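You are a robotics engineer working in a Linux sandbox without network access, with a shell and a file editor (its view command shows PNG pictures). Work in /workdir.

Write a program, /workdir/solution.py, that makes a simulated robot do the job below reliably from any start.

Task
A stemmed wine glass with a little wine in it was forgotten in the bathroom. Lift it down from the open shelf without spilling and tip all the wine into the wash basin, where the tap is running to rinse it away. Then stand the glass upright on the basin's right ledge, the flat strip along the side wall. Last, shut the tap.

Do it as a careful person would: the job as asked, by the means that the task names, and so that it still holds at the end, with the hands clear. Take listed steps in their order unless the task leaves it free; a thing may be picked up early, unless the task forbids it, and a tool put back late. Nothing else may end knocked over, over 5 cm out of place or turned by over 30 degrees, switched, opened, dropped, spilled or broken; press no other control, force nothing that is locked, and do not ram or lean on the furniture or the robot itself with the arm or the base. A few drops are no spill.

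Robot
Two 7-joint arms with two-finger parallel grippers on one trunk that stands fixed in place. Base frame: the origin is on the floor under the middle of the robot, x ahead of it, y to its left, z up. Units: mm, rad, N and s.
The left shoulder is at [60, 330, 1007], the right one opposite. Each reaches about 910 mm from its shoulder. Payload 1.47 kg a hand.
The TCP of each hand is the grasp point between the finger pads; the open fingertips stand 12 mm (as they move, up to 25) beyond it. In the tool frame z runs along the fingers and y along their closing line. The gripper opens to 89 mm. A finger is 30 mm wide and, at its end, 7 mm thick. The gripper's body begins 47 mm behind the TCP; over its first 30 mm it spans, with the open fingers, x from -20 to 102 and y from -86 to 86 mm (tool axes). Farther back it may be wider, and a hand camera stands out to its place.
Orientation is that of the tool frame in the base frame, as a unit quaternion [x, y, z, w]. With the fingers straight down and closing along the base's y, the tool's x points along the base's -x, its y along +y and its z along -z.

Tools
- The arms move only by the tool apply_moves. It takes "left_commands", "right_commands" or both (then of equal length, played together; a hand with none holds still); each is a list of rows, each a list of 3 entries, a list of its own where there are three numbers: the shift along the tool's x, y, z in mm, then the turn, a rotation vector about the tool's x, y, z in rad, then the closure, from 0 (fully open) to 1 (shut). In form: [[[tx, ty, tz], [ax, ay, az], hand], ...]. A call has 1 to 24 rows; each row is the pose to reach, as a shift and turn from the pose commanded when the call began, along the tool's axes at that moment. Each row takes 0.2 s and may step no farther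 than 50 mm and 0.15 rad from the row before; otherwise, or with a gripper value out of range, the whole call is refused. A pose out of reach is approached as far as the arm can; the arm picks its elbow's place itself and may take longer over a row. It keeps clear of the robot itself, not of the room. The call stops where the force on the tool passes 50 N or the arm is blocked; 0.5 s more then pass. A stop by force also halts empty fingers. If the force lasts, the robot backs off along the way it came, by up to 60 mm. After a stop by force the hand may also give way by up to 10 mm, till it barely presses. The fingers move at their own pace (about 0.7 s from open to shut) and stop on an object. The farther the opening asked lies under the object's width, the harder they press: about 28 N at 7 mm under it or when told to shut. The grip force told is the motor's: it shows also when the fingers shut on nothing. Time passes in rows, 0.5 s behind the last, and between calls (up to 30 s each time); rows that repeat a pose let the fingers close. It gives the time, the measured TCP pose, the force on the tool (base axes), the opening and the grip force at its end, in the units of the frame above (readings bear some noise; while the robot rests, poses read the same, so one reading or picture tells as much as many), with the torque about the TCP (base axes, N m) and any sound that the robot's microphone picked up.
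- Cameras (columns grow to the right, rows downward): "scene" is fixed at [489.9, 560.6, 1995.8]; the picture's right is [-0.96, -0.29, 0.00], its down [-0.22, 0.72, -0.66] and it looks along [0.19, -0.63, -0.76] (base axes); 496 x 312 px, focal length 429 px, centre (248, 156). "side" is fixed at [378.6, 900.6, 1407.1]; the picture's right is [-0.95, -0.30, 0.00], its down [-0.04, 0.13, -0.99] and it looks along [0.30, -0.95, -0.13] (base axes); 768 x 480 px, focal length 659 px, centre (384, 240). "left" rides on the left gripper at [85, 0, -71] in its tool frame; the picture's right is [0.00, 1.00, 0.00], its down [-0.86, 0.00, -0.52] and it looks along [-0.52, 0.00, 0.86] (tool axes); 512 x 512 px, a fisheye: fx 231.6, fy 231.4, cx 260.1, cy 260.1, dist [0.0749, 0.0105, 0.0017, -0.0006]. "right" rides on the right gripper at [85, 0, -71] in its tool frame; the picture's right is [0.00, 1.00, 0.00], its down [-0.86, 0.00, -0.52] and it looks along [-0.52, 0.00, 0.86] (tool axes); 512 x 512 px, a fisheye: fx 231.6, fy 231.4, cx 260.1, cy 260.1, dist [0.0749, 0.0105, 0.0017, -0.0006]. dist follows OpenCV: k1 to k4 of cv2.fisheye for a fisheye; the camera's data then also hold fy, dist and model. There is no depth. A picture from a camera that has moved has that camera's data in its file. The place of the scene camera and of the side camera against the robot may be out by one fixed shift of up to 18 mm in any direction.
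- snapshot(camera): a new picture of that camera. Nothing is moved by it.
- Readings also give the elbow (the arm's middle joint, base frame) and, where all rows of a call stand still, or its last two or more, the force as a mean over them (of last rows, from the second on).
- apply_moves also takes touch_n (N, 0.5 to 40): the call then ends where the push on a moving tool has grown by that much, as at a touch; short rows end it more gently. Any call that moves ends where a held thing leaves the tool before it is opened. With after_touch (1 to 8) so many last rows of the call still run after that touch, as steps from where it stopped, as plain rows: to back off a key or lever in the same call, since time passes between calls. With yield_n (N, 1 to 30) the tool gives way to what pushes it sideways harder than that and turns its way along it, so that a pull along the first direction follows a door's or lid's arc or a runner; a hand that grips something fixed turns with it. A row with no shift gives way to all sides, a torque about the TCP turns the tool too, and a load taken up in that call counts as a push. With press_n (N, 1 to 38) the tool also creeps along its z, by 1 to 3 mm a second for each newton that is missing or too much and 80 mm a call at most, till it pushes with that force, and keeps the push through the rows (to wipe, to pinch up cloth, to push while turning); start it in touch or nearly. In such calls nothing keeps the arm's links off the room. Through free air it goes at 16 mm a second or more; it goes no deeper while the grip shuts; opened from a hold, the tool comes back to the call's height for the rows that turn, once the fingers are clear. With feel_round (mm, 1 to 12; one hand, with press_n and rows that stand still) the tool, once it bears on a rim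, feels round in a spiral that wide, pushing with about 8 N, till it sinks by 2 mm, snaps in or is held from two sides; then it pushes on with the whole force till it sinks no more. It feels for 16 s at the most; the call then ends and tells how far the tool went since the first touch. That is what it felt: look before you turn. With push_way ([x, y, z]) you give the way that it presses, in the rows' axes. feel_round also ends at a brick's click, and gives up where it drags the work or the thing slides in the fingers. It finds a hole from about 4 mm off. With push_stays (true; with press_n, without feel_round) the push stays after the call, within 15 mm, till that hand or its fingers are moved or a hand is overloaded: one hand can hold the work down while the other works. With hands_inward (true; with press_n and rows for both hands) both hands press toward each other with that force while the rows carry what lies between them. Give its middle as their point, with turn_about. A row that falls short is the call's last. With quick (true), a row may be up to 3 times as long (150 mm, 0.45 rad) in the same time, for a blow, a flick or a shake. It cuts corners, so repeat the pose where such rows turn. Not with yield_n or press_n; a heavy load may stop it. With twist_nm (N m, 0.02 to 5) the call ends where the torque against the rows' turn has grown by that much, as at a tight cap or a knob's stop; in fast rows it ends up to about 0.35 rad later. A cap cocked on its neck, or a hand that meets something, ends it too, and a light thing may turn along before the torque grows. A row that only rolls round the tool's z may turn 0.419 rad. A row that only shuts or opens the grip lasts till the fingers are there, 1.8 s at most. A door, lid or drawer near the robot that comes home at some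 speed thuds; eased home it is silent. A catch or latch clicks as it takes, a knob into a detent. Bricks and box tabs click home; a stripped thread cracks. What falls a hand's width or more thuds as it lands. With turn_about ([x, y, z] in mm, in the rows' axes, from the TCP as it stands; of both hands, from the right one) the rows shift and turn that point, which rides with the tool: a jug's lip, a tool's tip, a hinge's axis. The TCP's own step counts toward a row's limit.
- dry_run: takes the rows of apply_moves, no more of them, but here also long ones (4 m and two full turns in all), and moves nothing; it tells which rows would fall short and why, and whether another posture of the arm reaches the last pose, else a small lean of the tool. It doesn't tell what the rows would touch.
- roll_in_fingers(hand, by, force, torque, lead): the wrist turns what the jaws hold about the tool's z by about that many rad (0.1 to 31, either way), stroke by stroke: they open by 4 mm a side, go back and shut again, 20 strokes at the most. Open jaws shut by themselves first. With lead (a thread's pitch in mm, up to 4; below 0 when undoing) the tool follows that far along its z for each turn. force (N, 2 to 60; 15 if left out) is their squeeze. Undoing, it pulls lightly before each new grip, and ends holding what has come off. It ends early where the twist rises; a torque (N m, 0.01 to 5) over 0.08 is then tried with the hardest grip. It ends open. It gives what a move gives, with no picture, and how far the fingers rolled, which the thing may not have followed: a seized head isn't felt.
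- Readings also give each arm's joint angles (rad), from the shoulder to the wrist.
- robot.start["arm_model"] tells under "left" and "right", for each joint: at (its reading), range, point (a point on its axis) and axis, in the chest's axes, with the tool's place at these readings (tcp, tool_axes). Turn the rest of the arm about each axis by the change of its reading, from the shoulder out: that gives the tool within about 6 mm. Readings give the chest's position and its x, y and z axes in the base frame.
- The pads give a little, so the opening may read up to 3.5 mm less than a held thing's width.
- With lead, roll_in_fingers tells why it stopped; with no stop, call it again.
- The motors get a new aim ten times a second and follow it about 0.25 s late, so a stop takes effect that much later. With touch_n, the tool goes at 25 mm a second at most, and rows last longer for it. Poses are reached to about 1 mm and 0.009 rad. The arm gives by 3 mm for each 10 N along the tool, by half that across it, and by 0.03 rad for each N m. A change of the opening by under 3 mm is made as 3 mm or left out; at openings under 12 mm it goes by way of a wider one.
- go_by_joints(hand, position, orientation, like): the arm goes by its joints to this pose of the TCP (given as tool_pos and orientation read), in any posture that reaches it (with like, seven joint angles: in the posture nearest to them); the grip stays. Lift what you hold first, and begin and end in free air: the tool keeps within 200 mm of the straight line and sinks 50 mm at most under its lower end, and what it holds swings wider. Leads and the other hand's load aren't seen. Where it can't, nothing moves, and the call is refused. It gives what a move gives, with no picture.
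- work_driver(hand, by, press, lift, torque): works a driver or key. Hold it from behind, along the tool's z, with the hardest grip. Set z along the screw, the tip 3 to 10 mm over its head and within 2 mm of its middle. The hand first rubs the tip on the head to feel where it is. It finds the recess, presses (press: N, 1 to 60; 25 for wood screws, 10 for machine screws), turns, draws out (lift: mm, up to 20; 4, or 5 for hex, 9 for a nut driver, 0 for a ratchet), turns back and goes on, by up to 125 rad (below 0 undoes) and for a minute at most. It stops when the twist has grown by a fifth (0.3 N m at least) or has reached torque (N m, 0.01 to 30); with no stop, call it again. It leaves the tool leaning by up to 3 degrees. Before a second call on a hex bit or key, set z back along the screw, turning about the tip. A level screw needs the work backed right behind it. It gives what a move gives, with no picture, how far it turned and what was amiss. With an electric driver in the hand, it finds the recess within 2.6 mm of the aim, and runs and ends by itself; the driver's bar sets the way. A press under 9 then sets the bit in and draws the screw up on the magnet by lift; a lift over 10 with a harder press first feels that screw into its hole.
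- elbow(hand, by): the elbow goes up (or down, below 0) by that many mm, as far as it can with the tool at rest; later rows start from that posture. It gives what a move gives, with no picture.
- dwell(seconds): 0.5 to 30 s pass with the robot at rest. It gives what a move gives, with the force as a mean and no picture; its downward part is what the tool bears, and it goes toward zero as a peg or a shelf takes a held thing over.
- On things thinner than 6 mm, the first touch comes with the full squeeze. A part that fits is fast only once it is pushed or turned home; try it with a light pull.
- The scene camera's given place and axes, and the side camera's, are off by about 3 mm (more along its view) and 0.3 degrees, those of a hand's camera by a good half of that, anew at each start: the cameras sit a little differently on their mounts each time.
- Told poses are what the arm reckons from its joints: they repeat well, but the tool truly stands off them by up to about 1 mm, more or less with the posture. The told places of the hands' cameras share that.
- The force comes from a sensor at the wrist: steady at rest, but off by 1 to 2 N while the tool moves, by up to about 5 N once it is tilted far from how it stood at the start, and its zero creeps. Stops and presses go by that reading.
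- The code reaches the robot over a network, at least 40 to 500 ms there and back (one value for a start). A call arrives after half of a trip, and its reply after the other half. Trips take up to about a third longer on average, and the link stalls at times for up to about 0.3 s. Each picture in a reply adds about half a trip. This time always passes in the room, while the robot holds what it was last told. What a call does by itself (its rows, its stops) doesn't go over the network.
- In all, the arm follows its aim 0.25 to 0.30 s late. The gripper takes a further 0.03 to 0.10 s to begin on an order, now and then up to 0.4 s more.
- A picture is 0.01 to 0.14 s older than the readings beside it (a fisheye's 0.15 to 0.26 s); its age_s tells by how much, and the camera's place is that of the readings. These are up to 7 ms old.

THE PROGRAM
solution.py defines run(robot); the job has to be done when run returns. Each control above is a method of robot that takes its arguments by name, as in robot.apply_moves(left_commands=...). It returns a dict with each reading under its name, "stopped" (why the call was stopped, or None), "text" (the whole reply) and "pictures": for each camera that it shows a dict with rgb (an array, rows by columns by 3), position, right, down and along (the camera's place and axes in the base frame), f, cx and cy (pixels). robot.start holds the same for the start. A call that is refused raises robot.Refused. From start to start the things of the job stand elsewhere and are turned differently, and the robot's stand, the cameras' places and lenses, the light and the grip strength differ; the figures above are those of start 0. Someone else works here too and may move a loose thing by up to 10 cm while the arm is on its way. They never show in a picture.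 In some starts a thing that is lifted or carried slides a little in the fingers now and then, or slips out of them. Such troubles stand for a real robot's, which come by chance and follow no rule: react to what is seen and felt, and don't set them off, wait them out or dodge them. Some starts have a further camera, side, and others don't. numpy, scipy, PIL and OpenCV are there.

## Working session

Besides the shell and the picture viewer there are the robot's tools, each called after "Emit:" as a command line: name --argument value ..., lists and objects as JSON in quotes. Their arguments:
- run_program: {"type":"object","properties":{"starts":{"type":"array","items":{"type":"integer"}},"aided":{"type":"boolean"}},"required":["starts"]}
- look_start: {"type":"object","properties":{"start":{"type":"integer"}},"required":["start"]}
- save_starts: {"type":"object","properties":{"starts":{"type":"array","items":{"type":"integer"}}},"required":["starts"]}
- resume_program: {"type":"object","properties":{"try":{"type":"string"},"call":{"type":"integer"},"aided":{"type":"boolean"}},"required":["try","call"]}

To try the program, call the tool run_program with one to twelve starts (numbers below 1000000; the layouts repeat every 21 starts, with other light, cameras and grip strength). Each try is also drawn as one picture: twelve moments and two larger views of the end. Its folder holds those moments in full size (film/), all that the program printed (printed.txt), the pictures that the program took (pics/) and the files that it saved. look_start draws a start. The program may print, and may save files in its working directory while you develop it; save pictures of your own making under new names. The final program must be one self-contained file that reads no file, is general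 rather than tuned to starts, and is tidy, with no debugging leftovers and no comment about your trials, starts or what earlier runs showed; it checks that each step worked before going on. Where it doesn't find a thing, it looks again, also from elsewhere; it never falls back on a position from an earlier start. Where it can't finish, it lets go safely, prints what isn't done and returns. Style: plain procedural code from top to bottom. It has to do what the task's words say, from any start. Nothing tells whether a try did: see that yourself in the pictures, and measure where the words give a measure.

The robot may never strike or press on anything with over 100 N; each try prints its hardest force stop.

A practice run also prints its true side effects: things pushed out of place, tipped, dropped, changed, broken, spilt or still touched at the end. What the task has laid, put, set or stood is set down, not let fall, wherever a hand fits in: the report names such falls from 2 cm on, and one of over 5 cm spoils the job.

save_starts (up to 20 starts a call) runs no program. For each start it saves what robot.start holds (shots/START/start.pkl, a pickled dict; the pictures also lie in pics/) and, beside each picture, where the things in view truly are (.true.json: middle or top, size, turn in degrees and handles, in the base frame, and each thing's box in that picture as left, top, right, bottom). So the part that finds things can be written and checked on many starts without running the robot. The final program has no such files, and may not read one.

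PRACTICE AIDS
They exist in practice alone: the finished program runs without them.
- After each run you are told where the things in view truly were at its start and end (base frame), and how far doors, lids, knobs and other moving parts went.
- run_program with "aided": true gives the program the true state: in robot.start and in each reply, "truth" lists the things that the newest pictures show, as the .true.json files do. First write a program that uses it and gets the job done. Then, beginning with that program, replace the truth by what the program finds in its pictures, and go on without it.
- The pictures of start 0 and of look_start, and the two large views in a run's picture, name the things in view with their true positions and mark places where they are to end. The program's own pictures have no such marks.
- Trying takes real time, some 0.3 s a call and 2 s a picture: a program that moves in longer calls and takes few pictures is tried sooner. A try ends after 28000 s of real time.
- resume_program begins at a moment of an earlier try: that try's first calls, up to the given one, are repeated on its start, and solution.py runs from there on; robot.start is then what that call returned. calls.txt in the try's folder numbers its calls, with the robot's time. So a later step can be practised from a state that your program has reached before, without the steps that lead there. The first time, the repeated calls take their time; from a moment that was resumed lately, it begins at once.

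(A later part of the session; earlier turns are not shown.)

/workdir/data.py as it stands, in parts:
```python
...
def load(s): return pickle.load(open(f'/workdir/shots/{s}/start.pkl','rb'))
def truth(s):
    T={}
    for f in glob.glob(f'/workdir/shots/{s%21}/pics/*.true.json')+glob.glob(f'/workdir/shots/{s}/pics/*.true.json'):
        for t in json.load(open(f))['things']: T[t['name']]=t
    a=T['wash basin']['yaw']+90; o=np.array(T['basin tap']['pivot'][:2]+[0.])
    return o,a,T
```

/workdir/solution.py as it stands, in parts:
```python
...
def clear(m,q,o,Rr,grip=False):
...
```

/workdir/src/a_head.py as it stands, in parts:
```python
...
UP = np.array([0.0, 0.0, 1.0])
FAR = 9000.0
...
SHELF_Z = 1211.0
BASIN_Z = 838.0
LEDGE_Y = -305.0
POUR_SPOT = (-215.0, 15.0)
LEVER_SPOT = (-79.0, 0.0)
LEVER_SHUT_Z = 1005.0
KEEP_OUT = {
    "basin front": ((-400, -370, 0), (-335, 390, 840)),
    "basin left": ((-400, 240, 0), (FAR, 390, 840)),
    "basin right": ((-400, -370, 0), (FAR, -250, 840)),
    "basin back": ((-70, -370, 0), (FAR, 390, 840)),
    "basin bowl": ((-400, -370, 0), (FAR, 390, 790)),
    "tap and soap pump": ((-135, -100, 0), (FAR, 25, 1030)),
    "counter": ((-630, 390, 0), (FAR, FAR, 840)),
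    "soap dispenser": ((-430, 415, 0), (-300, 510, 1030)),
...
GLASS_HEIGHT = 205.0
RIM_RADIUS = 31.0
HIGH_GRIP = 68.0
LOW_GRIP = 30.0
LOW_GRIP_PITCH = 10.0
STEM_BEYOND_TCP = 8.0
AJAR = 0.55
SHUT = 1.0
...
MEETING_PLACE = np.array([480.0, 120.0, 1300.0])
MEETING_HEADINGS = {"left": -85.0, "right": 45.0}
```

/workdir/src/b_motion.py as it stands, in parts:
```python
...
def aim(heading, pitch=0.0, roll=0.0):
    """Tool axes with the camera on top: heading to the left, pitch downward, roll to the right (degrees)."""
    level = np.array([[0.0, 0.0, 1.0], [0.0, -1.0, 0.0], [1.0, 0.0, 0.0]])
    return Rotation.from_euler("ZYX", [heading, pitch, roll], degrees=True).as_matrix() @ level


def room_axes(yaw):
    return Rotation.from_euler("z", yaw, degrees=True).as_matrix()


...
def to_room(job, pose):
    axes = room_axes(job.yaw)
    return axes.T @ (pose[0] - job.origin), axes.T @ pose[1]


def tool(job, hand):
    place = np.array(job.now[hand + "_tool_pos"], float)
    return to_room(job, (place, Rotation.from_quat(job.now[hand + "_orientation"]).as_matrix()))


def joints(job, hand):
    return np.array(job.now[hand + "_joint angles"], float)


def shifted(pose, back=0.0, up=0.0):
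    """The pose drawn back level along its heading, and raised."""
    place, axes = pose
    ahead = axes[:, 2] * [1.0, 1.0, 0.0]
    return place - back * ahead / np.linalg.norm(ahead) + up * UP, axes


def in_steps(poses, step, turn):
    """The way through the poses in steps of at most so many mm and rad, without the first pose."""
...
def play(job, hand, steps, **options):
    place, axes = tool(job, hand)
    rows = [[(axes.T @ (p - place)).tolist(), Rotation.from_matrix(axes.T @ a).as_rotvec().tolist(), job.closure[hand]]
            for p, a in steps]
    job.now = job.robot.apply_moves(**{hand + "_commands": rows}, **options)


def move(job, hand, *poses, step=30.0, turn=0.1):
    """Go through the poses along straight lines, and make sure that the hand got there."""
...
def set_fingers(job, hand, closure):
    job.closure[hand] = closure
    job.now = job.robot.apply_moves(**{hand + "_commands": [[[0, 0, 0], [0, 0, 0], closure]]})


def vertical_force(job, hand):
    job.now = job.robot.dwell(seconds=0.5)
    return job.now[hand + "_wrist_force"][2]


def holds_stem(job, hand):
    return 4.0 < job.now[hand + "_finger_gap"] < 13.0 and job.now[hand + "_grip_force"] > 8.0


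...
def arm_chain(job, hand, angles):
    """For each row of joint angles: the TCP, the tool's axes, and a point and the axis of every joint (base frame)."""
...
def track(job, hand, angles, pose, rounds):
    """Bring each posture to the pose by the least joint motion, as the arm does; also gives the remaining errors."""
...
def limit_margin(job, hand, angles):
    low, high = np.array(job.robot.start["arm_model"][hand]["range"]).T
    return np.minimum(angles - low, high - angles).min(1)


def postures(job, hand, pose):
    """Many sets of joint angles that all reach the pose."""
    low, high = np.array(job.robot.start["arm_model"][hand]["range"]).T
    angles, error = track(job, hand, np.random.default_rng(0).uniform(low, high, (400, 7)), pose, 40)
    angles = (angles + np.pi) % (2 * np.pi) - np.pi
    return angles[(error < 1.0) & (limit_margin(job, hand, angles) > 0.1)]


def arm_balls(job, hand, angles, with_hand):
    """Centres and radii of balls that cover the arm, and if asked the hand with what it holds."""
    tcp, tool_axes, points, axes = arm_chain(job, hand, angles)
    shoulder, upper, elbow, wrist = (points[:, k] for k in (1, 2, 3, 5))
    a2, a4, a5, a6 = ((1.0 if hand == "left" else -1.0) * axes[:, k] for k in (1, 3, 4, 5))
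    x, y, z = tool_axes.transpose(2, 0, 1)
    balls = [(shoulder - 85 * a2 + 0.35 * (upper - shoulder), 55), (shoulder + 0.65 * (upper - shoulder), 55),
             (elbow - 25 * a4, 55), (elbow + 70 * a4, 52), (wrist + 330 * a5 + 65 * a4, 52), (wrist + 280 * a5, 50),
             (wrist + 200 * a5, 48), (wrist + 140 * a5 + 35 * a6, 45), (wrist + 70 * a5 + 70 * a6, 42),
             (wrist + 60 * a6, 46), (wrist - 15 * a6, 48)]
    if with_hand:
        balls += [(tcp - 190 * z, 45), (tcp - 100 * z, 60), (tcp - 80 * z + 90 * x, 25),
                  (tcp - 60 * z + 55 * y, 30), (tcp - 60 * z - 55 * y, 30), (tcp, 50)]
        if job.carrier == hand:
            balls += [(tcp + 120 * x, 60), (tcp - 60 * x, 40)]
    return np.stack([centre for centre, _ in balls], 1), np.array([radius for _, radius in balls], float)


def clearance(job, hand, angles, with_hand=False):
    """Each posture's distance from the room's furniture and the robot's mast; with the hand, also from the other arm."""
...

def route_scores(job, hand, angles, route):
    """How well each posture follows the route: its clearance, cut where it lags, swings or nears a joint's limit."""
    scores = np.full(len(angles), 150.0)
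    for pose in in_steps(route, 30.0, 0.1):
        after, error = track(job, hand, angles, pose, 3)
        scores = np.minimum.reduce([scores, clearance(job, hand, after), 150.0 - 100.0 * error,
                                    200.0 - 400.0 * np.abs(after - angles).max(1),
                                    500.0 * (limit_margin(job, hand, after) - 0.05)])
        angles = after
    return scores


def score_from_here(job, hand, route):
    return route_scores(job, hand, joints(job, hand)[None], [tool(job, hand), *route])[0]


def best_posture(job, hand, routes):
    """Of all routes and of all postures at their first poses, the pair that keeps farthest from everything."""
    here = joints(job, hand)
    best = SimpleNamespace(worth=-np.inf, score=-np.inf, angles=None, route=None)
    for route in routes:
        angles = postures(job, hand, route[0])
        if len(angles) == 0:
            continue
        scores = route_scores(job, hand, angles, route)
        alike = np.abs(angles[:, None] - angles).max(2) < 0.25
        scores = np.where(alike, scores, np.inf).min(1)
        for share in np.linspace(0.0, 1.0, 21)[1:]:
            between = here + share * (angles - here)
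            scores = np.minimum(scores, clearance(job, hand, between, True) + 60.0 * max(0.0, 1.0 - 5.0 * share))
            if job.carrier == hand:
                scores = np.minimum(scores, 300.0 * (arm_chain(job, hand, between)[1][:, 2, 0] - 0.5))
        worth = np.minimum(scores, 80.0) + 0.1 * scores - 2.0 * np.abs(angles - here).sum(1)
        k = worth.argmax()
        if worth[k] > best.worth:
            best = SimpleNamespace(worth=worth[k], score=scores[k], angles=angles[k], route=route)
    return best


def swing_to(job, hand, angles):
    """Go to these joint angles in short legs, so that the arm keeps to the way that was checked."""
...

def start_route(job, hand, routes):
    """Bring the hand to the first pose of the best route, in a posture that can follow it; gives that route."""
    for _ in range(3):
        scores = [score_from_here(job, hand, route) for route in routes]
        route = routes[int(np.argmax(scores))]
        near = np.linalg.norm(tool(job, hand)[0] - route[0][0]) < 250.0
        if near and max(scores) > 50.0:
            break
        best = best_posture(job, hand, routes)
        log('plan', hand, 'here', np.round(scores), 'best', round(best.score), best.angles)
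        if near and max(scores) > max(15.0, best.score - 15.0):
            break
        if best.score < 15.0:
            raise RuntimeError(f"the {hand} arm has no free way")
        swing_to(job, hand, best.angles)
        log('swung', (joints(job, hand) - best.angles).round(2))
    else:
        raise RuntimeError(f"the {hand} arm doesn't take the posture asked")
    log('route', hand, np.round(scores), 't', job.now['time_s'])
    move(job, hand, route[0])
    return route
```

```bash
cd /workdir; python3 - <<'E'
s=open('src/b_motion.py').read()
s=s.replace('''def route_scores(job, hand, angles, route):
    """How well each posture follows the route: its clearance, cut where it lags, swings or nears a joint's limit."""''','''def route_scores(job, hand, angles, route, with_hand=False):
    """How well each posture follows the route (its clearance, cut where it lags, swings or nears a joint's limit),
    and the posture it ends in."""''')
s=s.replace("clearance(job, hand, after), 150.0","clearance(job, hand, after, with_hand), 150.0")
s=s.replace('''        angles = after
    return scores
''','''        angles = after
    return scores, angles
''')
s=s.replace('''    return route_scores(job, hand, joints(job, hand)[None], [tool(job, hand), *route])[0]
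''','''    lead_in, angles = route_scores(job, hand, joints(job, hand)[None], [tool(job, hand), route[0]], True)
    return min(lead_in[0], route_scores(job, hand, angles, route)[0][0])
''')
s=s.replace("scores = route_scores(job, hand, angles, route)\n","scores, _ = route_scores(job, hand, angles, route)\n")
s=s.replace("(tcp, 50)]","(tcp, 30)]")
s=s.replace('''        near = np.linalg.norm(tool(job, hand)[0] - route[0][0]) < 250.0
        if near and max(scores) > 50.0:''','''        if max(scores) > 55.0:''')
s=s.replace("if near and max(scores) > max(15.0","if max(scores) > max(15.0")
open('src/b_motion.py','w').write(s)
E
cat > src/d_job.py <<'E'
# ---------------------------------------------------------------- the steps of the job

def look_pose(y=270.0):
    return np.array([-250.0, y, SHELF_Z + 80.0]), aim(0.0)


def grip_pose(spot):
    """The hand round the stem, turned so that it clears the compartment's side walls."""
    axes = aim(np.interp(spot[1], [150.0, 210.0, 300.0, 360.0], [-28.0, 0.0, 0.0, 28.0]))
    return np.array([spot[0], spot[1], SHELF_Z + HIGH_GRIP]) - STEM_BEYOND_TCP * axes[:, 2], axes


def pour_poses(heading, pitch, side):
    """From upright to emptied, with the lip over the basin's bowl all the way."""
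    lip = np.array([GLASS_HEIGHT - HIGH_GRIP, side * RIM_RADIUS, STEM_BEYOND_TCP])
    poses = []
    for roll, lip_z in ((0, 1215), (45, 1080), (75, 970), (90, 925), (110, 895), (145, 880)):
        axes = aim(heading, pitch * min(1.0, roll / 75), side * roll)
        poses.append((np.array([*POUR_SPOT, lip_z]) - axes @ lip, axes))
    return poses


def fetch_routes(spot):
    """The ways from in front of the glass to the end of the pour."""
    grip = grip_pose(spot)
    return [[shifted(grip, 200.0), grip, shifted(grip, 190.0, 10.0), *pour_poses(*way)]
            for way in ((10.0, 25.0, 1), (-70.0, 20.0, -1))]


def choose_hand(job):
    """The right hand if it reaches all of the compartment, since the ledge is on its side."""
    return "right" if len(postures(job, "right", grip_pose((40.0, 360.0)))) > 20 else "left"


def close_in(job, hand, spot):
    """Near the stem in stages and look again at each; tells whether the stem ends between the fingers."""
    for back in (200.0, 110.0, 45.0, 0.0):
        move(job, hand, shifted(grip_pose(spot), back), step=20.0)
        seen = see_glass_on_shelf(job, hand, spot)
        if seen is None or np.linalg.norm(seen - spot) > 12.0:
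            return False
        spot = seen
    move(job, hand, grip_pose(spot))
    return True


def lift(job, hand):
    """Grip the stem and raise the glass off the shelf; tells whether it came along."""
    empty = vertical_force(job, hand)
    set_fingers(job, hand, SHUT)
    if not holds_stem(job, hand):
        return False
    move(job, hand, shifted(tool(job, hand), up=10.0), step=4.0)
    weight = empty - vertical_force(job, hand)
    note(job, hand, 'lifted %.2f' % weight)
    return weight > 0.7 and holds_stem(job, hand)


def take_glass(job, hand):
    """Lift the glass out of the shelf; gives the poses for the pour."""
    job.closure[hand] = AJAR
    start_route(job, hand, [[look_pose(), *route] for route in fetch_routes((10.0, 310.0))])
    for _ in range(5):
        spot = find_glass(job, hand)
        route = start_route(job, hand, fetch_routes(spot))
        if close_in(job, hand, spot) and lift(job, hand):
            job.carrier = hand
            move(job, hand, shifted(tool(job, hand), 190.0), step=20.0)
            note(job, hand, 'out')
            return route[3:]
        set_fingers(job, hand, AJAR)
        move(job, hand, shifted(tool(job, hand), max(0.0, tool(job, hand)[0][0] + 200.0)), step=20.0)
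    raise RuntimeError("the glass could not be gripped")


def pour(job, hand, poses):
    move(job, hand, poses[0], step=25.0)
    note(job, hand, 'over')
    move(job, hand, *poses[1:3], step=25.0, turn=0.08)
    move(job, hand, *poses[3:], step=15.0, turn=0.05)
    job.now = job.robot.dwell(seconds=5.0)
    note(job, hand, 'poured')
    move(job, hand, *poses[-2::-1], step=30.0, turn=0.12)
    note(job, hand, 'upright')


def hand_over(job):
    """Pass the glass from the left hand, which doesn't reach the ledge, to the right one."""
    left, right = (to_room(job, (MEETING_PLACE, aim(MEETING_HEADINGS[hand], pitch)))
                   for hand, pitch in (("left", 0.0), ("right", LOW_GRIP_PITCH)))
    offer = left[0] - STEM_BEYOND_TCP * left[1][:, 2], left[1]
    take = right[0] - (HIGH_GRIP - LOW_GRIP) * UP - 10.0 * right[1][:, 2], right[1]
    start_route(job, "left", [[offer, shifted(offer, 110.0)]])
    note(job, 'left', 'offer')
    job.closure["right"] = AJAR
    start_route(job, "right", [[shifted(take, 170.0), take, *route] for route in ledge_routes(LOW_GRIP, LOW_GRIP_PITCH)[:1]])
    note(job, 'right', 'facing')
    move(job, "right", shifted(take, 60.0))
    note(job, 'right', 'near')
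    move(job, "right", take, step=15.0)
    note(job, 'right', 'round')
    set_fingers(job, "right", SHUT)
    if not holds_stem(job, "right"):
        raise RuntimeError("the right hand missed the stem")
    note(job, 'right', 'both')
    set_fingers(job, "left", AJAR)
    job.carrier = "right"
    move(job, "left", shifted(offer, 110.0), step=20.0)
    note(job, 'right', 'taken')
    snap(job, 'left', 'taken')


def ledge_routes(grip_height, pitch):
    """The ways from over the basin to the ledge, and back without the glass."""
    routes = []
    for heading, x in ((-45.0, -170.0), (-65.0, -185.0)):
        axes = aim(heading, pitch)
        down = np.array([x, LEDGE_Y, BASIN_Z + grip_height]) - 10.0 * axes[:, 2], axes
        over = np.array([-235.0, -150.0, BASIN_Z + grip_height + 130.0]), aim(heading + 25.0, pitch)
        routes.append([over, shifted(down, up=40.0), down, shifted(down, 70.0), shifted(down, 100.0, 170.0)])
    return routes


def stand_glass(job, grip_height, pitch):
    route = start_route(job, "right", ledge_routes(grip_height, pitch))
    note(job, 'right', 'via')
    move(job, "right", route[1], step=25.0)
    note(job, 'right', 'above')
    free = vertical_force(job, "right")
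    play(job, "right", in_steps([tool(job, "right"), shifted(route[2], up=-10.0)], 4.0, 0.1), touch_n=4.0)
    log(job.now['stopped'], tool(job, 'right')[0] - route[2][0])
    log('borne', vertical_force(job, "right") - free)
    note(job, 'right', 'down')
    if tool(job, "right")[0][2] > route[2][0][2] + 15.0:
        raise RuntimeError("stopped too high")
    set_fingers(job, "right", AJAR)
    job.carrier = None
    note(job, 'right', 'open')
    move(job, "right", route[3], step=15.0)
    note(job, 'right', 'back')
    move(job, "right", route[4])
    note(job, 'right', 'away')
    x, y = route[2][0][:2] + 10.0 * route[2][1][:2, 2]
    job.keep_out["glass"] = ((x - 42, y - 42, 0), (x + 42, y + 42, BASIN_Z + GLASS_HEIGHT))


def shut_tap(job):
    routes = []
    for heading in (15.0, -20.0, -60.0):
        axes = aim(heading, 25.0)
        press = shifted((np.array([*LEVER_SPOT, LEVER_SHUT_Z + 24.0]), axes), 16.0)
        routes.append([shifted(press, 130.0, 70.0), shifted(press, up=40.0), press])
    job.closure["right"] = SHUT
    route = start_route(job, "right", routes)
    note(job, 'right', 'tap0')
    move(job, "right", route[1])
    note(job, 'right', 'tap1')
    play(job, "right", in_steps([tool(job, "right"), shifted(route[2], up=-10.0)], 4.0, 0.1), touch_n=15.0)
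    log(job.now['stopped'], tool(job, 'right')[0] - route[2][0])
    note(job, 'right', 'tap2')
    move(job, "right", route[1], route[0])
    note(job, 'right', 'tap3')


def run(robot):
    job = SimpleNamespace(robot=robot, now=robot.start, origin=None, yaw=None, keep_out=dict(KEEP_OUT),
                          closure={"left": 0.0, "right": 0.0}, carrier=None)
    try:
        find_room(job)
        place, axes = tool(job, "right")
        move(job, "right", (place + [-40.0, 50.0, 0.0], axes))
        hand = choose_hand(job)
        pour(job, hand, take_glass(job, hand))
        if hand == "left":
            hand_over(job)
            stand_glass(job, LOW_GRIP, LOW_GRIP_PITCH)
        else:
            stand_glass(job, HIGH_GRIP, 0.0)
        shut_tap(job)
    except RuntimeError as trouble:
        print("Not done:", trouble)
        log(job.now['text'])
    finish(job)
E
cat > src/dev.py <<'E'
# ---------------------------------------------------------------- dev only
import pickle
LOG = []
SHOTS = []
def log(*a):
    LOG.append(' '.join(str(np.round(x, 2)) if isinstance(x, (np.ndarray, float)) else str(x) for x in a))
def things(r):
    return {t['name']: t for t in r.get('truth', [])}
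def snap(job, hand, tag):
    s = job.robot.snapshot(camera=hand)
    SHOTS.append((tag, hand, s['pictures'][hand], {k: v for k, v in job.now.items() if k not in ('pictures', 'truth')}, s.get('truth')))
    return s
def note(job, hand, tag):
    s = snap(job, hand, tag)
    g = things(s).get('wine glass')
    msg = ''
    if g:
        c = to_room(job, (np.array(g['centre']), np.eye(3)))[0]
        h = to_room(job, (np.array(g['handles'][0]), np.eye(3)))[0]
        p, R = tool(job, hand)
        msg = 'glass %s tilt %s in hand c %s h %s' % (c.round(), g['tilt'], (R.T @ (c - p)).round(), (R.T @ (h - p)).round())
    log(tag, job.now['time_s'], 'gap', job.now[hand + '_finger_gap'], 'Fz', job.now[hand + '_wrist_force'][2], msg,
        [l for l in job.now['text'].split('\n') if ':' not in l or 'sound' in l or 'hear' in l])
def finish(job):
    pickle.dump((job.origin, job.yaw, SHOTS), open('shots.pkl', 'wb'))
    open('log.txt', 'w').write('\n'.join(LOG) + '\n')


E
cat > src/c_aid.py <<'E'
def find_room(job):
    T = things(job.robot.start)
    job.yaw = T['wash basin']['yaw'] + 90
    job.origin = np.array(T['basin tap']['pivot'][:2] + [0.])
def see_glass_on_shelf(job, hand, near):
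    g = things(snap(job, hand, 'shelf'))['wine glass']
    spot = to_room(job, (np.array(g['centre']), np.eye(3)))[0][:2]
    log('seen', spot, job.now['time_s'], tool(job, hand)[0].round())
    return spot
def find_glass(job, hand):
    return see_glass_on_shelf(job, hand, None)


E
cat > mk.sh <<'E'
#!/bin/sh
# mk.sh aid|sight : dev build
cd /workdir; cat src/a_head.py src/dev.py src/b_motion.py src/c_$1.py src/d_job.py > solution.py
E
chmod +x mk.sh; ./mk.sh aid
cat > fake.py <<'E'
"offline stand-in for the robot: kinematics only"
import sys,pickle,numpy as np,time,json,glob
from types import SimpleNamespace
from scipy.spatial.transform import Rotation as Rot
import solution as S, data
class Fake:
    class Refused(Exception): pass
    def __init__(s,n):
        s.start=data.load(n); o,a,T=data.truth(n); s.start['truth']=list(T.values()); s.r=dict(s.start); s.j=SimpleNamespace(robot=s,origin=np.zeros(3),yaw=0); s.n=0
        for h in('left','right'): s.set(h,np.array(s.r[h+'_joint angles'])[None])
    def set(s,h,q):
        p,R,_,_=S.arm_chain(s.j,h,q); s.r[h+'_joint angles']=q[0].tolist(); s.r[h+'_tool_pos']=p[0].tolist(); s.r[h+'_orientation']=Rot.from_matrix(R[0]).as_quat().tolist()
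    def apply_moves(s,left_commands=None,right_commands=None,**k):
        h='left' if left_commands else 'right'; rows=left_commands or right_commands; assert len(rows)<=24
        p=np.array(s.r[h+'_tool_pos']);R=Rot.from_quat(s.r[h+'_orientation']).as_matrix(); q=np.array(s.r[h+'_joint angles'])[None]
        for d,w,g in rows: q,e=S.track(s.j,h,q,(p+R@d,R@Rot.from_rotvec(w).as_matrix()),4)
        s.set(h,q); s.r[h+'_finger_gap']=7.6 if g==1 else 40; s.r[h+'_grip_force']=28; s.r[h+'_wrist_force']=[0,0,-1.8*(g==1)]; s.r['time_s']+=.2*len(rows)+.7; return dict(s.r)
    def go_by_joints(s,hand,position,orientation,like):
        s.set(hand,np.array(like)[None]); s.r['time_s']+=2; return dict(s.r)
    def dwell(s,seconds): s.r['time_s']+=seconds; return dict(s.r)
    def snapshot(s,camera): return s.start
if __name__=='__main__':
    S.finish=lambda j:None
    for n in map(int,sys.argv[1:]):
        S.LOG.clear(); t=time.time(); S.run(Fake(n)); print('start',n,round(time.time()-t),'s'); print('\n'.join(l for l in S.LOG if l.split()[0] in('plan','route')))
E
export OMP_NUM_THREADS=1; python3 fake.py 0 2 14 7
```

```text
start 0 5 s
plan left here [   1. -270.] best 122 [ 0.86 -0.38 -0.34  2.1  -1.96  0.59  1.88]
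route left [  123. -1864.] t 11.3
route left [   67. -1831.] t 12.2
plan left here [-1260.] best 84 [ 2.1  -0.72 -1.62  1.45 -2.32 -1.07  1.64]
route left [92.] t 56.8
plan right here [-49.] best 83 [ 0.35 -0.68  0.1   2.29 -1.89 -0.38  1.91]
route right [85.] t 67.7
route right [62. 62.] t 75.5
plan right here [ -119.    51. -3166.] best 65 [ 0.51 -0.14 -0.13  2.43  0.41 -0.3  -0.36]
route right [ -119.    51. -3166.] t 90.7
start 2 6 s
plan left here [  -5. -325.] best 102 [-1.33 -0.9   1.06  2.05  2.22  0.45 -1.46]
route left [ 65. 111.] t 11.3
route left [66. 97.] t 12.2
route left [88.] t 50.6
plan right here [-106.] best 20 [-0.64 -0.95  0.55  2.31 -1.4  -1.07  1.81]
plan right here [41.] best 35 [-0.64 -0.95  0.55  2.31 -1.4  -1.07  1.81]
route right [41.] t 63.3
plan right here [41. 40.] best 67 [-1.39 -1.    1.59  2.09 -1.4   0.14  2.5 ]
route right [70. 49.] t 73.1
plan right here [    32.     41. -16660.] best 76 [ 0.93  0.54 -0.16  1.32 -1.14  1.05  1.66]
route right [    45.     76. -15299.] t 91.1
Not done: the right arm has no free way
start 14 3 s
plan right here [ -915. -1667.] best 114 [ 0.45 -0.6  -0.1   2.32 -1.69  1.17  1.73]
route right [-336.  128.] t 11.3
route right [-336.   97.] t 12.2
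plan right here [-48. -31.] best 12 [-0.57 -0.8  -0.34  3.04 -2.37  1.04  2.38]
start 7 4 s
plan left here [-1956.  -929.] best 121 [ 0.86 -0.38 -0.34  2.1  -1.96  0.59  1.88]
route left [  123. -1864.] t 11.3
route left [  118. -1866.] t 12.2
plan left here [-1265.] best 84 [ 2.1  -0.71 -1.62  1.45 -2.32 -1.07  1.64]
route left [92.] t 56.4
plan right here [-49.] best 83 [ 0.35 -0.68  0.1   2.29 -1.89 -0.38  1.92]
route right [85.] t 67.3
route right [62. 62.] t 75.1
plan right here [ -118.    51. -3160.] best 65 [ 0.51 -0.14 -0.13  2.43  0.41 -0.3  -0.36]
route right [ -118.    51. -3160.] t 90.3
```

```bash
cd /workdir; cat > st9.py <<'E'
import numpy as np,itertools,sys
from types import SimpleNamespace
from multiprocessing import Pool
import solution as S, fake
def mk(n):
    r=fake.Fake(n); job=SimpleNamespace(robot=r,now=r.start,keep_out=dict(S.KEEP_OUT),closure={},carrier=None); S.find_room(job); return job
J={n:mk(n) for n in(0,2,14,7,1,3)}
def rob(job,route):
    q=S.postures(job,'right',route[0])
    if not len(q): return -99,None
    s,_=S.route_scores(job,'right',q,route); s=np.where(np.abs(q[:,None]-q).max(2)<.25,s,1e9).min(1); return round(s.max()),q[s.argmax()].round(1).tolist()
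def ledge(x):
    heading,lx,ox,oy,oz,oh,rb=x; gh,pitch=68,0
    axes=S.aim(heading,pitch); down=np.array([lx,S.LEDGE_Y,S.BASIN_Z+gh])-10*axes[:,2],axes
    over=np.array([ox,oy,oz],float),S.aim(oh,pitch)
    return x,rob(J[14],[over,S.shifted(down,up=40),down,S.shifted(down,70),S.shifted(down,rb,170)])
def tap(x):
    heading,pitch,b,u=x; axes=S.aim(heading,pitch); press=S.shifted((np.array([-79,0,1029.]),axes),16)
    out=[]
    for n in(0,2,14):
        J[n].keep_out['glass']=((-212,-347,0),(-128,-263,1043)); out.append(rob(J[n],[S.shifted(press,b,u),S.shifted(press,up=40),press]))
    return x,out
if __name__=='__main__':
    print({n:(S.room_axes(j.yaw).T@-j.origin).round() for n,j in J.items()})
    R=Pool(2).map(ledge,list(itertools.product((-60,-70,-80),(-190,),(-215,),(-150,-200),(1040,),(-60,-80),(70,100)))); R.sort(key=lambda r:-r[1][0])
    for r in R[:8]: print(r)
    for r in Pool(2).map(tap,list(itertools.product((30,15,0,-20,-45,-70),(25,),(80,),(70,)))): print(r)
E
export OMP_NUM_THREADS=1; python3 st9.py
```

```text
{0: array([-830.,  134.,    0.]), 2: array([-880.,  -16.,    0.]), 14: array([-880.,  184.,    0.]), 7: array([-830.,  134.,    0.]), 1: array([-830.,   34.,    0.]), 3: array([-830.,   84.,    0.])}
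((-70, -190, -215, -150, 1040, -80, 70), (71, [-1.5, -0.2, 1.0, 2.5, -1.4, 1.5, 2.4]))
((-70, -190, -215, -150, 1040, -80, 100), (71, [-1.5, -0.2, 1.0, 2.5, -1.4, 1.5, 2.4]))
((-70, -190, -215, -150, 1040, -60, 70), (70, [1.7, 0.6, -2.4, 2.8, -1.7, 1.0, 2.5]))
((-70, -190, -215, -150, 1040, -60, 100), (70, [1.7, 0.6, -2.4, 2.8, -1.7, 1.0, 2.5]))
((-70, -190, -215, -200, 1040, -60, 70), (70, [1.6, 0.5, -2.4, 2.8, -1.9, 0.9, 2.6]))
((-70, -190, -215, -200, 1040, -60, 100), (70, [1.6, 0.5, -2.4, 2.8, -1.9, 0.9, 2.6]))
((-70, -190, -215, -200, 1040, -80, 70), (68, [1.7, 0.2, -2.4, 2.5, -1.6, 1.4, 2.4]))
((-70, -190, -215, -200, 1040, -80, 100), (68, [1.7, 0.2, -2.4, 2.5, -1.6, 1.4, 2.4]))
((30, 25, 80, 70), [(150, [-1.5, -0.9, 1.3, 2.1, 2.0, 1.0, -1.5]), (139, [-1.7, -0.7, 1.8, 1.7, 1.9, 0.5, -1.3]), (150, [-1.5, -0.6, 0.2, 2.5, 1.4, 1.0, -1.8])])
((15, 25, 80, 70), [(130, [1.8, 0.8, -1.7, 2.1, 1.9, 0.5, -1.3]), (148, [-1.6, -0.9, 1.7, 1.7, 1.7, 0.3, -0.8]), (150, [-2.0, -1.1, 0.7, 2.7, 1.8, 1.1, -1.5])])
((0, 25, 80, 70), [(150, [1.3, 1.5, -2.2, 1.8, -1.2, -1.2, 2.5]), (150, [-1.6, -0.9, 1.8, 1.7, 0.5, 0.2, 0.4]), (150, [-1.7, -1.2, 0.8, 2.7, 1.7, 0.7, -1.1])])
((-20, 25, 80, 70), [(150, [-1.9, -0.2, 2.4, 1.9, -1.3, 0.7, 1.7]), (150, [-1.7, -1.2, 1.6, 1.2, 0.4, 0.7, 0.9]), (150, [-0.5, -0.7, -0.1, 2.6, -1.4, 0.6, 1.6])])
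((-45, 25, 80, 70), [(150, [1.4, 1.5, -1.9, 1.3, 0.8, 1.2, 0.9]), (-99, None), (150, [-1.8, -1.2, 1.2, 2.4, 0.2, 0.6, 0.9])])
((-70, 25, 80, 70), [(-99, None), (-99, None), (108, [1.0, 1.0, -1.7, 1.9, -0.1, 1.2, 1.4])])
```

```bash
cd /workdir; python3 - <<'E'
s=open('src/d_job.py').read()
s=s.replace('''    for heading, x in ((-45.0, -170.0), (-65.0, -185.0)):''','''    for heading, x, first_heading in ((-45.0, -170.0, -20.0), (-70.0, -185.0, -70.0)):''')
s=s.replace('''np.array([-235.0, -150.0, BASIN_Z + grip_height + 130.0]), aim(heading + 25.0, pitch)''','''np.array([-225.0, -150.0, BASIN_Z + grip_height + 130.0]), aim(first_heading, pitch)''')
s=s.replace("shifted(down, 100.0, 170.0)])","shifted(down, 110.0, 110.0), shifted(over, up=70.0)])")
s=s.replace('''move(job, "right", route[4])''','''move(job, "right", *route[4:])''')
s=s.replace("(15.0, -20.0, -60.0)","(15.0, -20.0)").replace("shifted(press, 130.0, 70.0)","shifted(press, 130.0, 60.0)")
s=s.replace("[-40.0, 50.0, 0.0]","[-30.0, 110.0, 0.0]")
open('src/d_job.py','w').write(s)
E
./mk.sh aid; export OMP_NUM_THREADS=1; python3 fake.py 0 1 2 3 4 14 16
```

```text
start 0 4 s
plan left here [   1. -270.] best 122 [ 0.86 -0.38 -0.34  2.1  -1.96  0.59  1.88]
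route left [  123. -1864.] t 11.5
route left [   67. -1831.] t 12.4
plan left here [-1260.] best 64 [ 1.74 -1.22 -0.98  2.14  0.25  0.61 -1.11]
route left [84.] t 59.0
plan right here [-50.] best 83 [ 0.35 -0.68  0.1   2.29 -1.89 -0.38  1.91]
route right [83.] t 69.9
route right [62. 29.] t 77.7
route right [-306.   68.] t 93.5
Not done: the right arm has no free way
start 1 5 s
plan left here [-368.  -35.] best 114 [ 0.56 -0.47 -0.33  2.15 -2.14  0.31  2.01]
route left [ 115. -852.] t 13.5
plan left here [  39. -953.] best 82 [ 0.16 -0.21 -0.03  1.92 -2.37  0.19  2.37]
route left [   93. -1824.] t 16.4
plan left here [-1051.] best 85 [ 2.1  -0.71 -1.62  1.45 -2.32 -1.07  1.64]
route left [93.] t 60.2
plan right here [-2075.] best 7 [-0.64 -0.95  0.55  2.31 -1.4  -1.07  1.81]
start 2 6 s
plan left here [  -5. -325.] best 102 [-1.33 -0.9   1.06  2.05  2.22  0.45 -1.46]
route left [ 65. 111.] t 11.5
route left [66. 97.] t 12.4
route left [88.] t 50.8
plan right here [-118.] best 34 [-0.64 -0.95  0.55  2.31 -1.4  -1.07  1.81]
plan right here [43.] best 34 [-0.64 -0.95  0.55  2.31 -1.4  -1.07  1.81]
route right [43.] t 63.5
plan right here [43. 29.] best 65 [-1.42 -1.04  1.6   2.07 -1.36  0.11  2.48]
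route right [65. 29.] t 73.3
route right [-1208.    68.] t 85.9
start 3 5 s
plan left here [-407.   50.] best 122 [ 0.27 -0.4   0.01  2.11 -2.03  0.3   2.05]
route left [  127. -1826.] t 13.5
route left [  121. -1840.] t 14.4
plan left here [-1061.] best 73 [ 2.1  -0.72 -1.62  1.45 -2.32 -1.07  1.64]
route left [92.] t 58.6
plan right here [-2000.] best 27 [-0.64 -0.95  0.55  2.31 -1.4  -1.07  1.81]
plan right here [35.] best 54 [ 0.35 -0.68  0.11  2.29 -1.89 -0.38  1.92]
route right [80.] t 71.5
route right [60. 29.] t 79.3
route right [70. 68.] t 94.9
start 4 5 s
plan left here [-358. -280.] best 101 [ 1.71  1.05 -2.1   2.08  2.22  0.58 -1.32]
route left [ 56. 108.] t 9.5
route left [ 55. 106.] t 10.4
route left [88.] t 48.8
plan right here [-118.] best 35 [-0.64 -0.95  0.55  2.31 -1.4  -1.07  1.81]
plan right here [43.] best 35 [-0.64 -0.95  0.55  2.31 -1.4  -1.07  1.81]
route right [43.] t 61.5
plan right here [43. 29.] best 65 [-1.42 -1.04  1.59  2.07 -1.36  0.11  2.48]
route right [65. 29.] t 71.3
route right [-1131.    68.] t 83.9
start 14 4 s
plan right here [ -914. -1667.] best 122 [ 0.45 -0.6  -0.1   2.32 -1.69  1.17  1.73]
route right [-336.  128.] t 11.5
route right [-336.   97.] t 12.4
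plan right here [-39.  29.] best 28 [ 0.04 -0.3  -0.51  2.69 -1.68  1.67  2.43]
route right [-39.  29.] t 50.8
route right [12. 69.] t 64.2
start 16 6 s
plan left here [-359. -280.] best 102 [ 1.71  1.05 -2.1   2.08  2.22  0.58 -1.32]
route left [ 57. 108.] t 9.5
route left [ 58. 114.] t 10.4
route left [88.] t 48.8
plan right here [-120.] best 34 [-0.64 -0.95  0.55  2.31 -1.4  -1.07  1.81]
plan right here [43.] best 34 [-0.64 -0.95  0.55  2.31 -1.4  -1.07  1.81]
route right [43.] t 61.5
plan right here [43. 29.] best 65 [-1.42 -1.04  1.59  2.07 -1.36  0.11  2.48]
route right [65. 29.] t 71.3
route right [-1079.    68.] t 83.9
```

```bash
cd /workdir; python3 - <<'E'
s=open('src/b_motion.py').read()
a=s.index('def best_posture'); b=s.index('def start_route')
s=s[:a]+'''def swing_scores(job, hand, middles, ends):
    """The clearance on the way by the joints through each middle posture to its end posture; a held glass stays up."""
    here = joints(job, hand)
    scores = 500.0 * (limit_margin(job, hand, middles) - 0.05)
    for share in np.linspace(0.0, 2.0, 25)[1:]:
        angles = here + min(share, 1.0) * (middles - here) + max(share - 1.0, 0.0) * (ends - middles)
        scores = np.minimum(scores, clearance(job, hand, angles, True) + 50.0 * max(0.0, 1.0 - 3.0 * share))
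        if job.carrier == hand:
            scores = np.minimum(scores, 300.0 * (arm_chain(job, hand, angles)[1][:, 2, 0] - 0.5))
    return scores


def best_swing(job, hand, routes):
    """Of all routes, postures at their first poses and ways there, the choice that keeps farthest from everything."""
    here = joints(job, hand)
    chance = np.random.default_rng(0)
    best = SimpleNamespace(worth=-np.inf, score=-np.inf, through=None)
    for route in routes:
        ends = postures(job, hand, route[0])
        if len(ends) == 0:
            continue
        scores, _ = route_scores(job, hand, ends, route)
        alike = np.abs(ends[:, None] - ends).max(2) < 0.25
        scores = np.where(alike, scores, np.inf).min(1)
        drawn = chance.choice(np.flatnonzero(scores >= min(scores.max() - 25.0, 70.0)), 1500)
        ends = ends[drawn]
        middles = (here + ends) / 2 + chance.normal(size=ends.shape) * chance.uniform(0.0, 0.8, (len(ends), 1))
        scores = np.minimum(scores[drawn], swing_scores(job, hand, middles, ends))
        travel = np.abs(middles - here).sum(1) + np.abs(ends - middles).sum(1)
        worth = np.minimum(scores, 80.0) + 0.1 * scores - 2.0 * travel
        k = worth.argmax()
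        if worth[k] > best.worth:
            best = SimpleNamespace(worth=worth[k], score=scores[k], through=[here, middles[k], ends[k]])
    return best


def swing(job, hand, through):
    """Go through these postures by the joints, in short legs, so that the arm keeps to the way that was checked."""
    for first, last in zip(through, through[1:]):
        legs = int(np.ceil(max(1.0, np.abs(last - first).max() / 0.9)))
        for angles in np.linspace(first, last, legs + 1)[1:]:
            tcp, tool_axes, points, _ = arm_chain(job, hand, angles[None])
            try:
                job.now = job.robot.go_by_joints(hand=hand, position=tcp[0].tolist(), like=angles.tolist(),
                                                 orientation=Rotation.from_matrix(tool_axes[0]).as_quat().tolist())
            except job.robot.Refused as refusal:
                log('refused', refusal)
                return
            log('leg', (joints(job, hand) - angles).round(2), (job.now[hand + '_elbow'] - points[0, 3]).round(), job.now['time_s'])
            if job.now["stopped"]:
                raise RuntimeError(f"the {hand} arm was stopped ({job.now['stopped']})")


'''+s[b:]
s=s.replace("best = best_posture(job, hand, routes)","best = best_swing(job, hand, routes)").replace("round(best.score), best.angles)","round(best.score), best.through[-1])")
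s=s.replace('''        swing_to(job, hand, best.angles)
        log('swung', (joints(job, hand) - best.angles).round(2))
''','''        swing(job, hand, best.through)
''')
open('src/b_motion.py','w').write(s)
E
./mk.sh aid; export OMP_NUM_THREADS=1; cat > t.py <<'E'
from st9 import *
r=S.ledge_routes(68,0)[1]
for k in range(2,7): print(k,rob(J[14],r[:k]))
r=S.ledge_routes(30,10)[0]
for n in (0,2):
  for k in range(2,7): print(n,k,rob(J[n],r[:k]))
E
python3 t.py; python3 fake.py 0 1 2 14
```

```text
2 (70, [1.6, 0.5, -2.2, 2.7, -1.5, 1.2, 2.4])
3 (62, [-1.1, -0.3, 0.6, 2.7, -1.6, 1.4, 2.4])
4 (62, [-1.1, -0.3, 0.6, 2.7, -1.6, 1.4, 2.4])
5 (62, [-1.1, -0.3, 0.6, 2.7, -1.6, 1.4, 2.4])
6 (62, [-1.1, -0.3, 0.6, 2.7, -1.6, 1.4, 2.4])
0 2 (93, [-2.2, 0.1, 2.5, 2.5, -2.3, 0.9, 2.5])
0 3 (68, [0.8, -0.1, -0.5, 2.5, -2.3, 0.9, 2.6])
0 4 (68, [0.8, -0.1, -0.5, 2.5, -2.3, 0.9, 2.6])
0 5 (68, [0.8, -0.1, -0.5, 2.5, -2.3, 0.9, 2.6])
0 6 (68, [0.8, -0.1, -0.5, 2.5, -2.3, 0.9, 2.6])
2 2 (83, [1.3, 0.4, -0.8, 2.1, -1.8, 0.8, 2.5])
2 3 (78, [1.3, 0.4, -0.8, 2.1, -1.8, 0.8, 2.5])
2 4 (78, [1.3, 0.4, -0.8, 2.1, -1.8, 0.8, 2.5])
2 5 (78, [1.3, 0.4, -0.8, 2.1, -1.8, 0.8, 2.5])
2 6 (78, [1.3, 0.4, -0.8, 2.1, -1.8, 0.8, 2.5])
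start 0 13 s
plan left here [   1. -270.] best 123 [ 0.86 -0.38 -0.34  2.1  -1.96  0.59  1.88]
route left [  123. -1864.] t 13.5
route left [   67. -1831.] t 14.4
plan left here [-1260.] best 80 [ 1.45 -0.83 -0.98  2.08  0.88  0.85 -1.53]
route left [120.] t 63.0
plan right here [-50.] best 83 [ 0.35 -0.68  0.1   2.29 -1.89 -0.38  1.91]
route right [83.] t 75.9
route right [62. 29.] t 83.7
route right [-306.   68.] t 99.5
start 1 26 s
plan left here [-368.  -35.] best 114 [ 0.56 -0.47 -0.33  2.15 -2.14  0.31  2.01]
route left [ 115. -852.] t 13.5
plan left here [  39. -953.] best 82 [ 0.16 -0.21 -0.03  1.92 -2.37  0.19  2.37]
route left [   93. -1824.] t 18.4
plan left here [-1051.] best 84 [-1.01  0.91  1.76  1.41 -2.67 -0.96  1.87]
route left [111.] t 64.2
plan right here [-2075.] best 27 [-0.49 -0.89  0.5   2.32 -1.45 -0.95  1.78]
plan right here [27.] best 27 [-0.49 -0.89  0.5   2.32 -1.45 -0.95  1.78]
route right [27.] t 73.1
plan right here [27. 29.] best 65 [-1.27 -0.99  1.48  2.24 -1.81  0.11  2.87]
route right [65.  0.] t 84.9
route right [44. 68.] t 97.5
start 2 9 s
plan left here [  -5. -325.] best 103 [-1.51 -1.19  1.02  2.11  2.23  0.69 -1.21]
route left [ 50. 103.] t 11.5
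route left [50. 97.] t 12.4
route left [88.] t 50.8
plan right here [-118.] best 35 [ 0.35 -0.68  0.1   2.29 -1.89 -0.38  1.92]
route right [61.] t 65.5
route right [57. 29.] t 73.3
route right [50. 68.] t 88.5
start 14 11 s
plan right here [ -914. -1667.] best 122 [ 0.45 -0.6  -0.1   2.32 -1.69  1.17  1.73]
route right [-336.  128.] t 13.5
route right [-336.   97.] t 14.4
plan right here [-39.  29.] best 29 [-0.37 -0.26 -0.13  2.69 -1.63  1.56  2.43]
route right [-39.  29.] t 52.8
route right [12. 69.] t 66.2
```

```bash
cd /workdir; python3 - <<'E'
s=open('src/a_head.py').read()
s=s.replace('''    "tap and soap pump": ((-135, -100, 0), (FAR, 25, 1030)),
''','''    "tap": ((-135, -25, 0), (FAR, 25, 1030)),
    "soap pump": ((-65, -110, 0), (FAR, -25, 1010)),
''')
open('src/a_head.py','w').write(s)
E
./mk.sh aid; cat > why.py <<'E'
import numpy as np,sys,solution as S,fake
def why(job,hand,q,wh=True):
    c,r=S.arm_balls(job,hand,q[None],wh); c=c[0]; lo,hi=np.array(list(job.keep_out.values()),float).transpose(1,0,2); p=((c-job.origin)@S.room_axes(job.yaw))[:,None]
    o=np.maximum(lo-p,p-hi); g=np.linalg.norm(np.maximum(o,0),axis=2)+np.minimum(o.max(2),0)
    ot='left' if hand=='right' else 'right'; oc,orr=S.arm_balls(job,ot,S.joints(job,ot)[None],True)
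    g=np.c_[g,np.hypot(c[:,0]+110,c[:,1])-32,(np.linalg.norm(c[:,None]-oc[0],axis=2)-orr).min(1)]-r[:,None]; i,j=np.unravel_index(g.argmin(),g.shape)
    return round(g.min()),int(i),(list(job.keep_out)+['mast','other'])[j]
if __name__=='__main__':
    old=S.swing
    def sw(job,hand,th):
        print(hand,[why(job,hand,q) for a,b in zip(th,th[1:]) for q in np.linspace(a,b,4)]); old(job,hand,th)
    S.swing=sw; S.finish=lambda j:None
    for n in map(int,sys.argv[1:]):
        S.LOG.clear(); S.run(fake.Fake(n)); print('start',n); print('\n'.join(l for l in S.LOG if l.split()[0] in('plan','route')))
E
export OMP_NUM_THREADS=1; python3 why.py 1 2 14
```

```text
left [(188, 16, 'soap dispenser'), (135, 16, 'make-up mirror'), (120, 16, 'make-up mirror'), (159, 16, 'make-up mirror'), (159, 16, 'make-up mirror'), (180, 16, 'cabinet'), (160, 16, 'cabinet'), (158, 16, 'cabinet')]
left [(158, 16, 'cabinet'), (148, 16, 'cabinet'), (138, 16, 'cabinet'), (127, 16, 'cabinet'), (127, 16, 'cabinet'), (116, 16, 'cabinet'), (105, 16, 'cabinet'), (93, 16, 'cabinet')]
left [(55, 18, 'tap'), (84, 16, 'tap'), (112, 17, 'cabinet'), (125, 14, 'other'), (125, 14, 'other'), (89, 14, 'other'), (141, 14, 'other'), (120, 10, 'make-up mirror')]
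right [(64, 15, 'cord'), (34, 16, 'cord'), (56, 16, 'side wall'), (50, 5, 'mast'), (50, 5, 'mast'), (75, 5, 'mast'), (90, 2, 'mast'), (104, 2, 'mast')]
right [(48, 17, 'other'), (106, 17, 'other'), (134, 10, 'cord'), (118, 17, 'cabinet'), (118, 17, 'cabinet'), (84, 17, 'cabinet'), (83, 17, 'cabinet'), (88, 17, 'cord')]
start 1
plan left here [-368.  -35.] best 114 [ 0.56 -0.47 -0.33  2.15 -2.14  0.31  2.01]
route left [ 115. -852.] t 13.5
plan left here [  39. -953.] best 82 [ 0.16 -0.21 -0.03  1.92 -2.37  0.19  2.37]
route left [   93. -1824.] t 18.4
plan left here [-1051.] best 84 [-1.01  0.91  1.76  1.41 -2.67 -0.96  1.87]
route left [111.] t 64.2
plan right here [-2075.] best 27 [-0.49 -0.89  0.5   2.32 -1.45 -0.95  1.78]
plan right here [27.] best 27 [-0.49 -0.89  0.5   2.32 -1.45 -0.95  1.78]
route right [27.] t 73.1
plan right here [27. 46.] best 76 [ 1.22  0.07 -0.7   2.33 -1.98  0.94  2.48]
route right [86. 47.] t 88.9
route right [68. 69.] t 101.5
left [(123, 2, 'mast'), (124, 4, 'mast'), (130, 4, 'mast'), (122, 13, 'make-up mirror'), (122, 13, 'make-up mirror'), (125, 3, 'mast'), (110, 3, 'mast'), (103, 3, 'mast')]
right [(22, 4, 'shower screen'), (47, 4, 'shower screen'), (67, 3, 'shower screen'), (68, 13, 'other'), (68, 13, 'other'), (72, 13, 'other'), (72, 3, 'shower screen'), (79, 3, 'shower screen')]
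start 2
plan left here [  -5. -325.] best 103 [-1.51 -1.19  1.02  2.11  2.23  0.69 -1.21]
route left [ 50. 103.] t 11.5
route left [50. 97.] t 12.4
route left [88.] t 50.8
plan right here [-118.] best 35 [ 0.35 -0.68  0.1   2.29 -1.89 -0.38  1.92]
route right [61.] t 65.5
route right [57. 47.] t 73.3
route right [50. 69.] t 88.5
right [(174, 3, 'cord'), (160, 3, 'cord'), (148, 3, 'cord'), (139, 3, 'cord'), (139, 3, 'cord'), (132, 3, 'cord'), (130, 3, 'cord'), (133, 3, 'cord')]
start 14
plan right here [ -914. -1667.] best 122 [ 0.45 -0.6  -0.1   2.32 -1.69  1.17  1.73]
route right [-336.  128.] t 13.5
route right [-336.   97.] t 14.4
plan right here [-39.  34.] best 47 [-0.48 -0.26 -0.03  2.69 -1.62  1.53  2.43]
route right [-39.  34.] t 52.8
route right [12. 69.] t 66.2
```

```bash
cd /workdir; python3 - <<'E'
s=open('src/b_motion.py').read()
s=s.replace("300.0 * (arm_chain(job, hand, angles)[1][:, 2, 0] - 0.5)","500.0 * (arm_chain(job, hand, angles)[1][:, 2, 0] - 0.74)")
open('src/b_motion.py','w').write(s)
s=open('src/d_job.py').read()
s=s.replace("[[shifted(take, 170.0), take, *route] for route in ledge_routes(LOW_GRIP, LOW_GRIP_PITCH)[:1]]","[[shifted(take, 170.0), take]]")
open('src/d_job.py','w').write(s)
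E
./mk.sh aid; export OMP_NUM_THREADS=1; python3 why.py 0 1 2 3 | grep -v "^left\|left"
```

```text
right [(48, 17, 'other'), (93, 18, 'other'), (183, 10, 'mast'), (122, 11, 'mast'), (122, 11, 'mast'), (137, 17, 'other'), (123, 18, 'tap'), (88, 17, 'cord')]
start 0
route right [91.] t 61.9
plan right here [-50. -19.] best 65 [ 0.63 -0.06 -0.36  2.46 -2.26  0.85  2.56]
route right [85. 47.] t 85.4
route right [-282.   69.] t 98.0
right [(64, 15, 'cord'), (113, 15, 'cord'), (139, 13, 'cord'), (146, 15, 'other'), (146, 15, 'other'), (127, 16, 'other'), (111, 16, 'other'), (93, 3, 'shower screen')]
right [(48, 17, 'other'), (80, 18, 'other'), (82, 18, 'other'), (84, 18, 'other'), (84, 18, 'other'), (98, 15, 'other'), (74, 2, 'mast'), (74, 2, 'mast')]
start 1
plan right here [-1205.] best 93 [ 0.69 -0.79  0.25  2.59  0.68 -0.08 -0.49]
route right [93.] t 75.1
plan right here [  -66. -2137.] best 67 [-1.27 -0.99  1.48  2.24 -1.81  0.11  2.87]
route right [68.  0.] t 90.7
route right [44. 69.] t 103.3
right [(22, 4, 'shower screen'), (90, 8, 'hair dryer'), (83, 13, 'other'), (116, 4, 'hair dryer'), (116, 4, 'hair dryer'), (99, 13, 'other'), (93, 16, 'other'), (117, 16, 'other')]
right [(48, 17, 'other'), (95, 15, 'other'), (113, 18, 'other'), (123, 8, 'cord'), (123, 8, 'cord'), (103, 17, 'cabinet'), (83, 17, 'cabinet'), (88, 17, 'cord')]
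start 2
plan right here [12.] best 79 [ 0.21 -0.92  0.57  2.46  1.51  0.26 -1.09]
route right [117.] t 61.5
plan right here [  -47. -8629.] best 76 [-1.58 -0.53  1.98  2.06 -1.72  0.59  2.5 ]
route right [77. 47.] t 81.3
route right [60. 69.] t 93.9
right [(90, 2, 'mast'), (108, 2, 'mast'), (126, 13, 'cord'), (157, 15, 'other'), (157, 15, 'other'), (133, 16, 'other'), (115, 16, 'other'), (117, 16, 'other')]
right [(48, 17, 'other'), (91, 16, 'other'), (138, 3, 'shower screen'), (76, 4, 'shower screen'), (76, 4, 'shower screen'), (127, 3, 'shower screen'), (101, 17, 'cabinet'), (88, 17, 'cord')]
start 3
plan right here [-1235.] best 108 [ 0.71 -0.79  0.2   2.62  0.45 -0.09 -0.3 ]
route right [117.] t 69.5
plan right here [-66. -48.] best 72 [ 1.16 -0.01 -0.76  2.41 -2.12  0.92  2.51]
route right [88. 47.] t 85.3
route right [45. 69.] t 97.9
```

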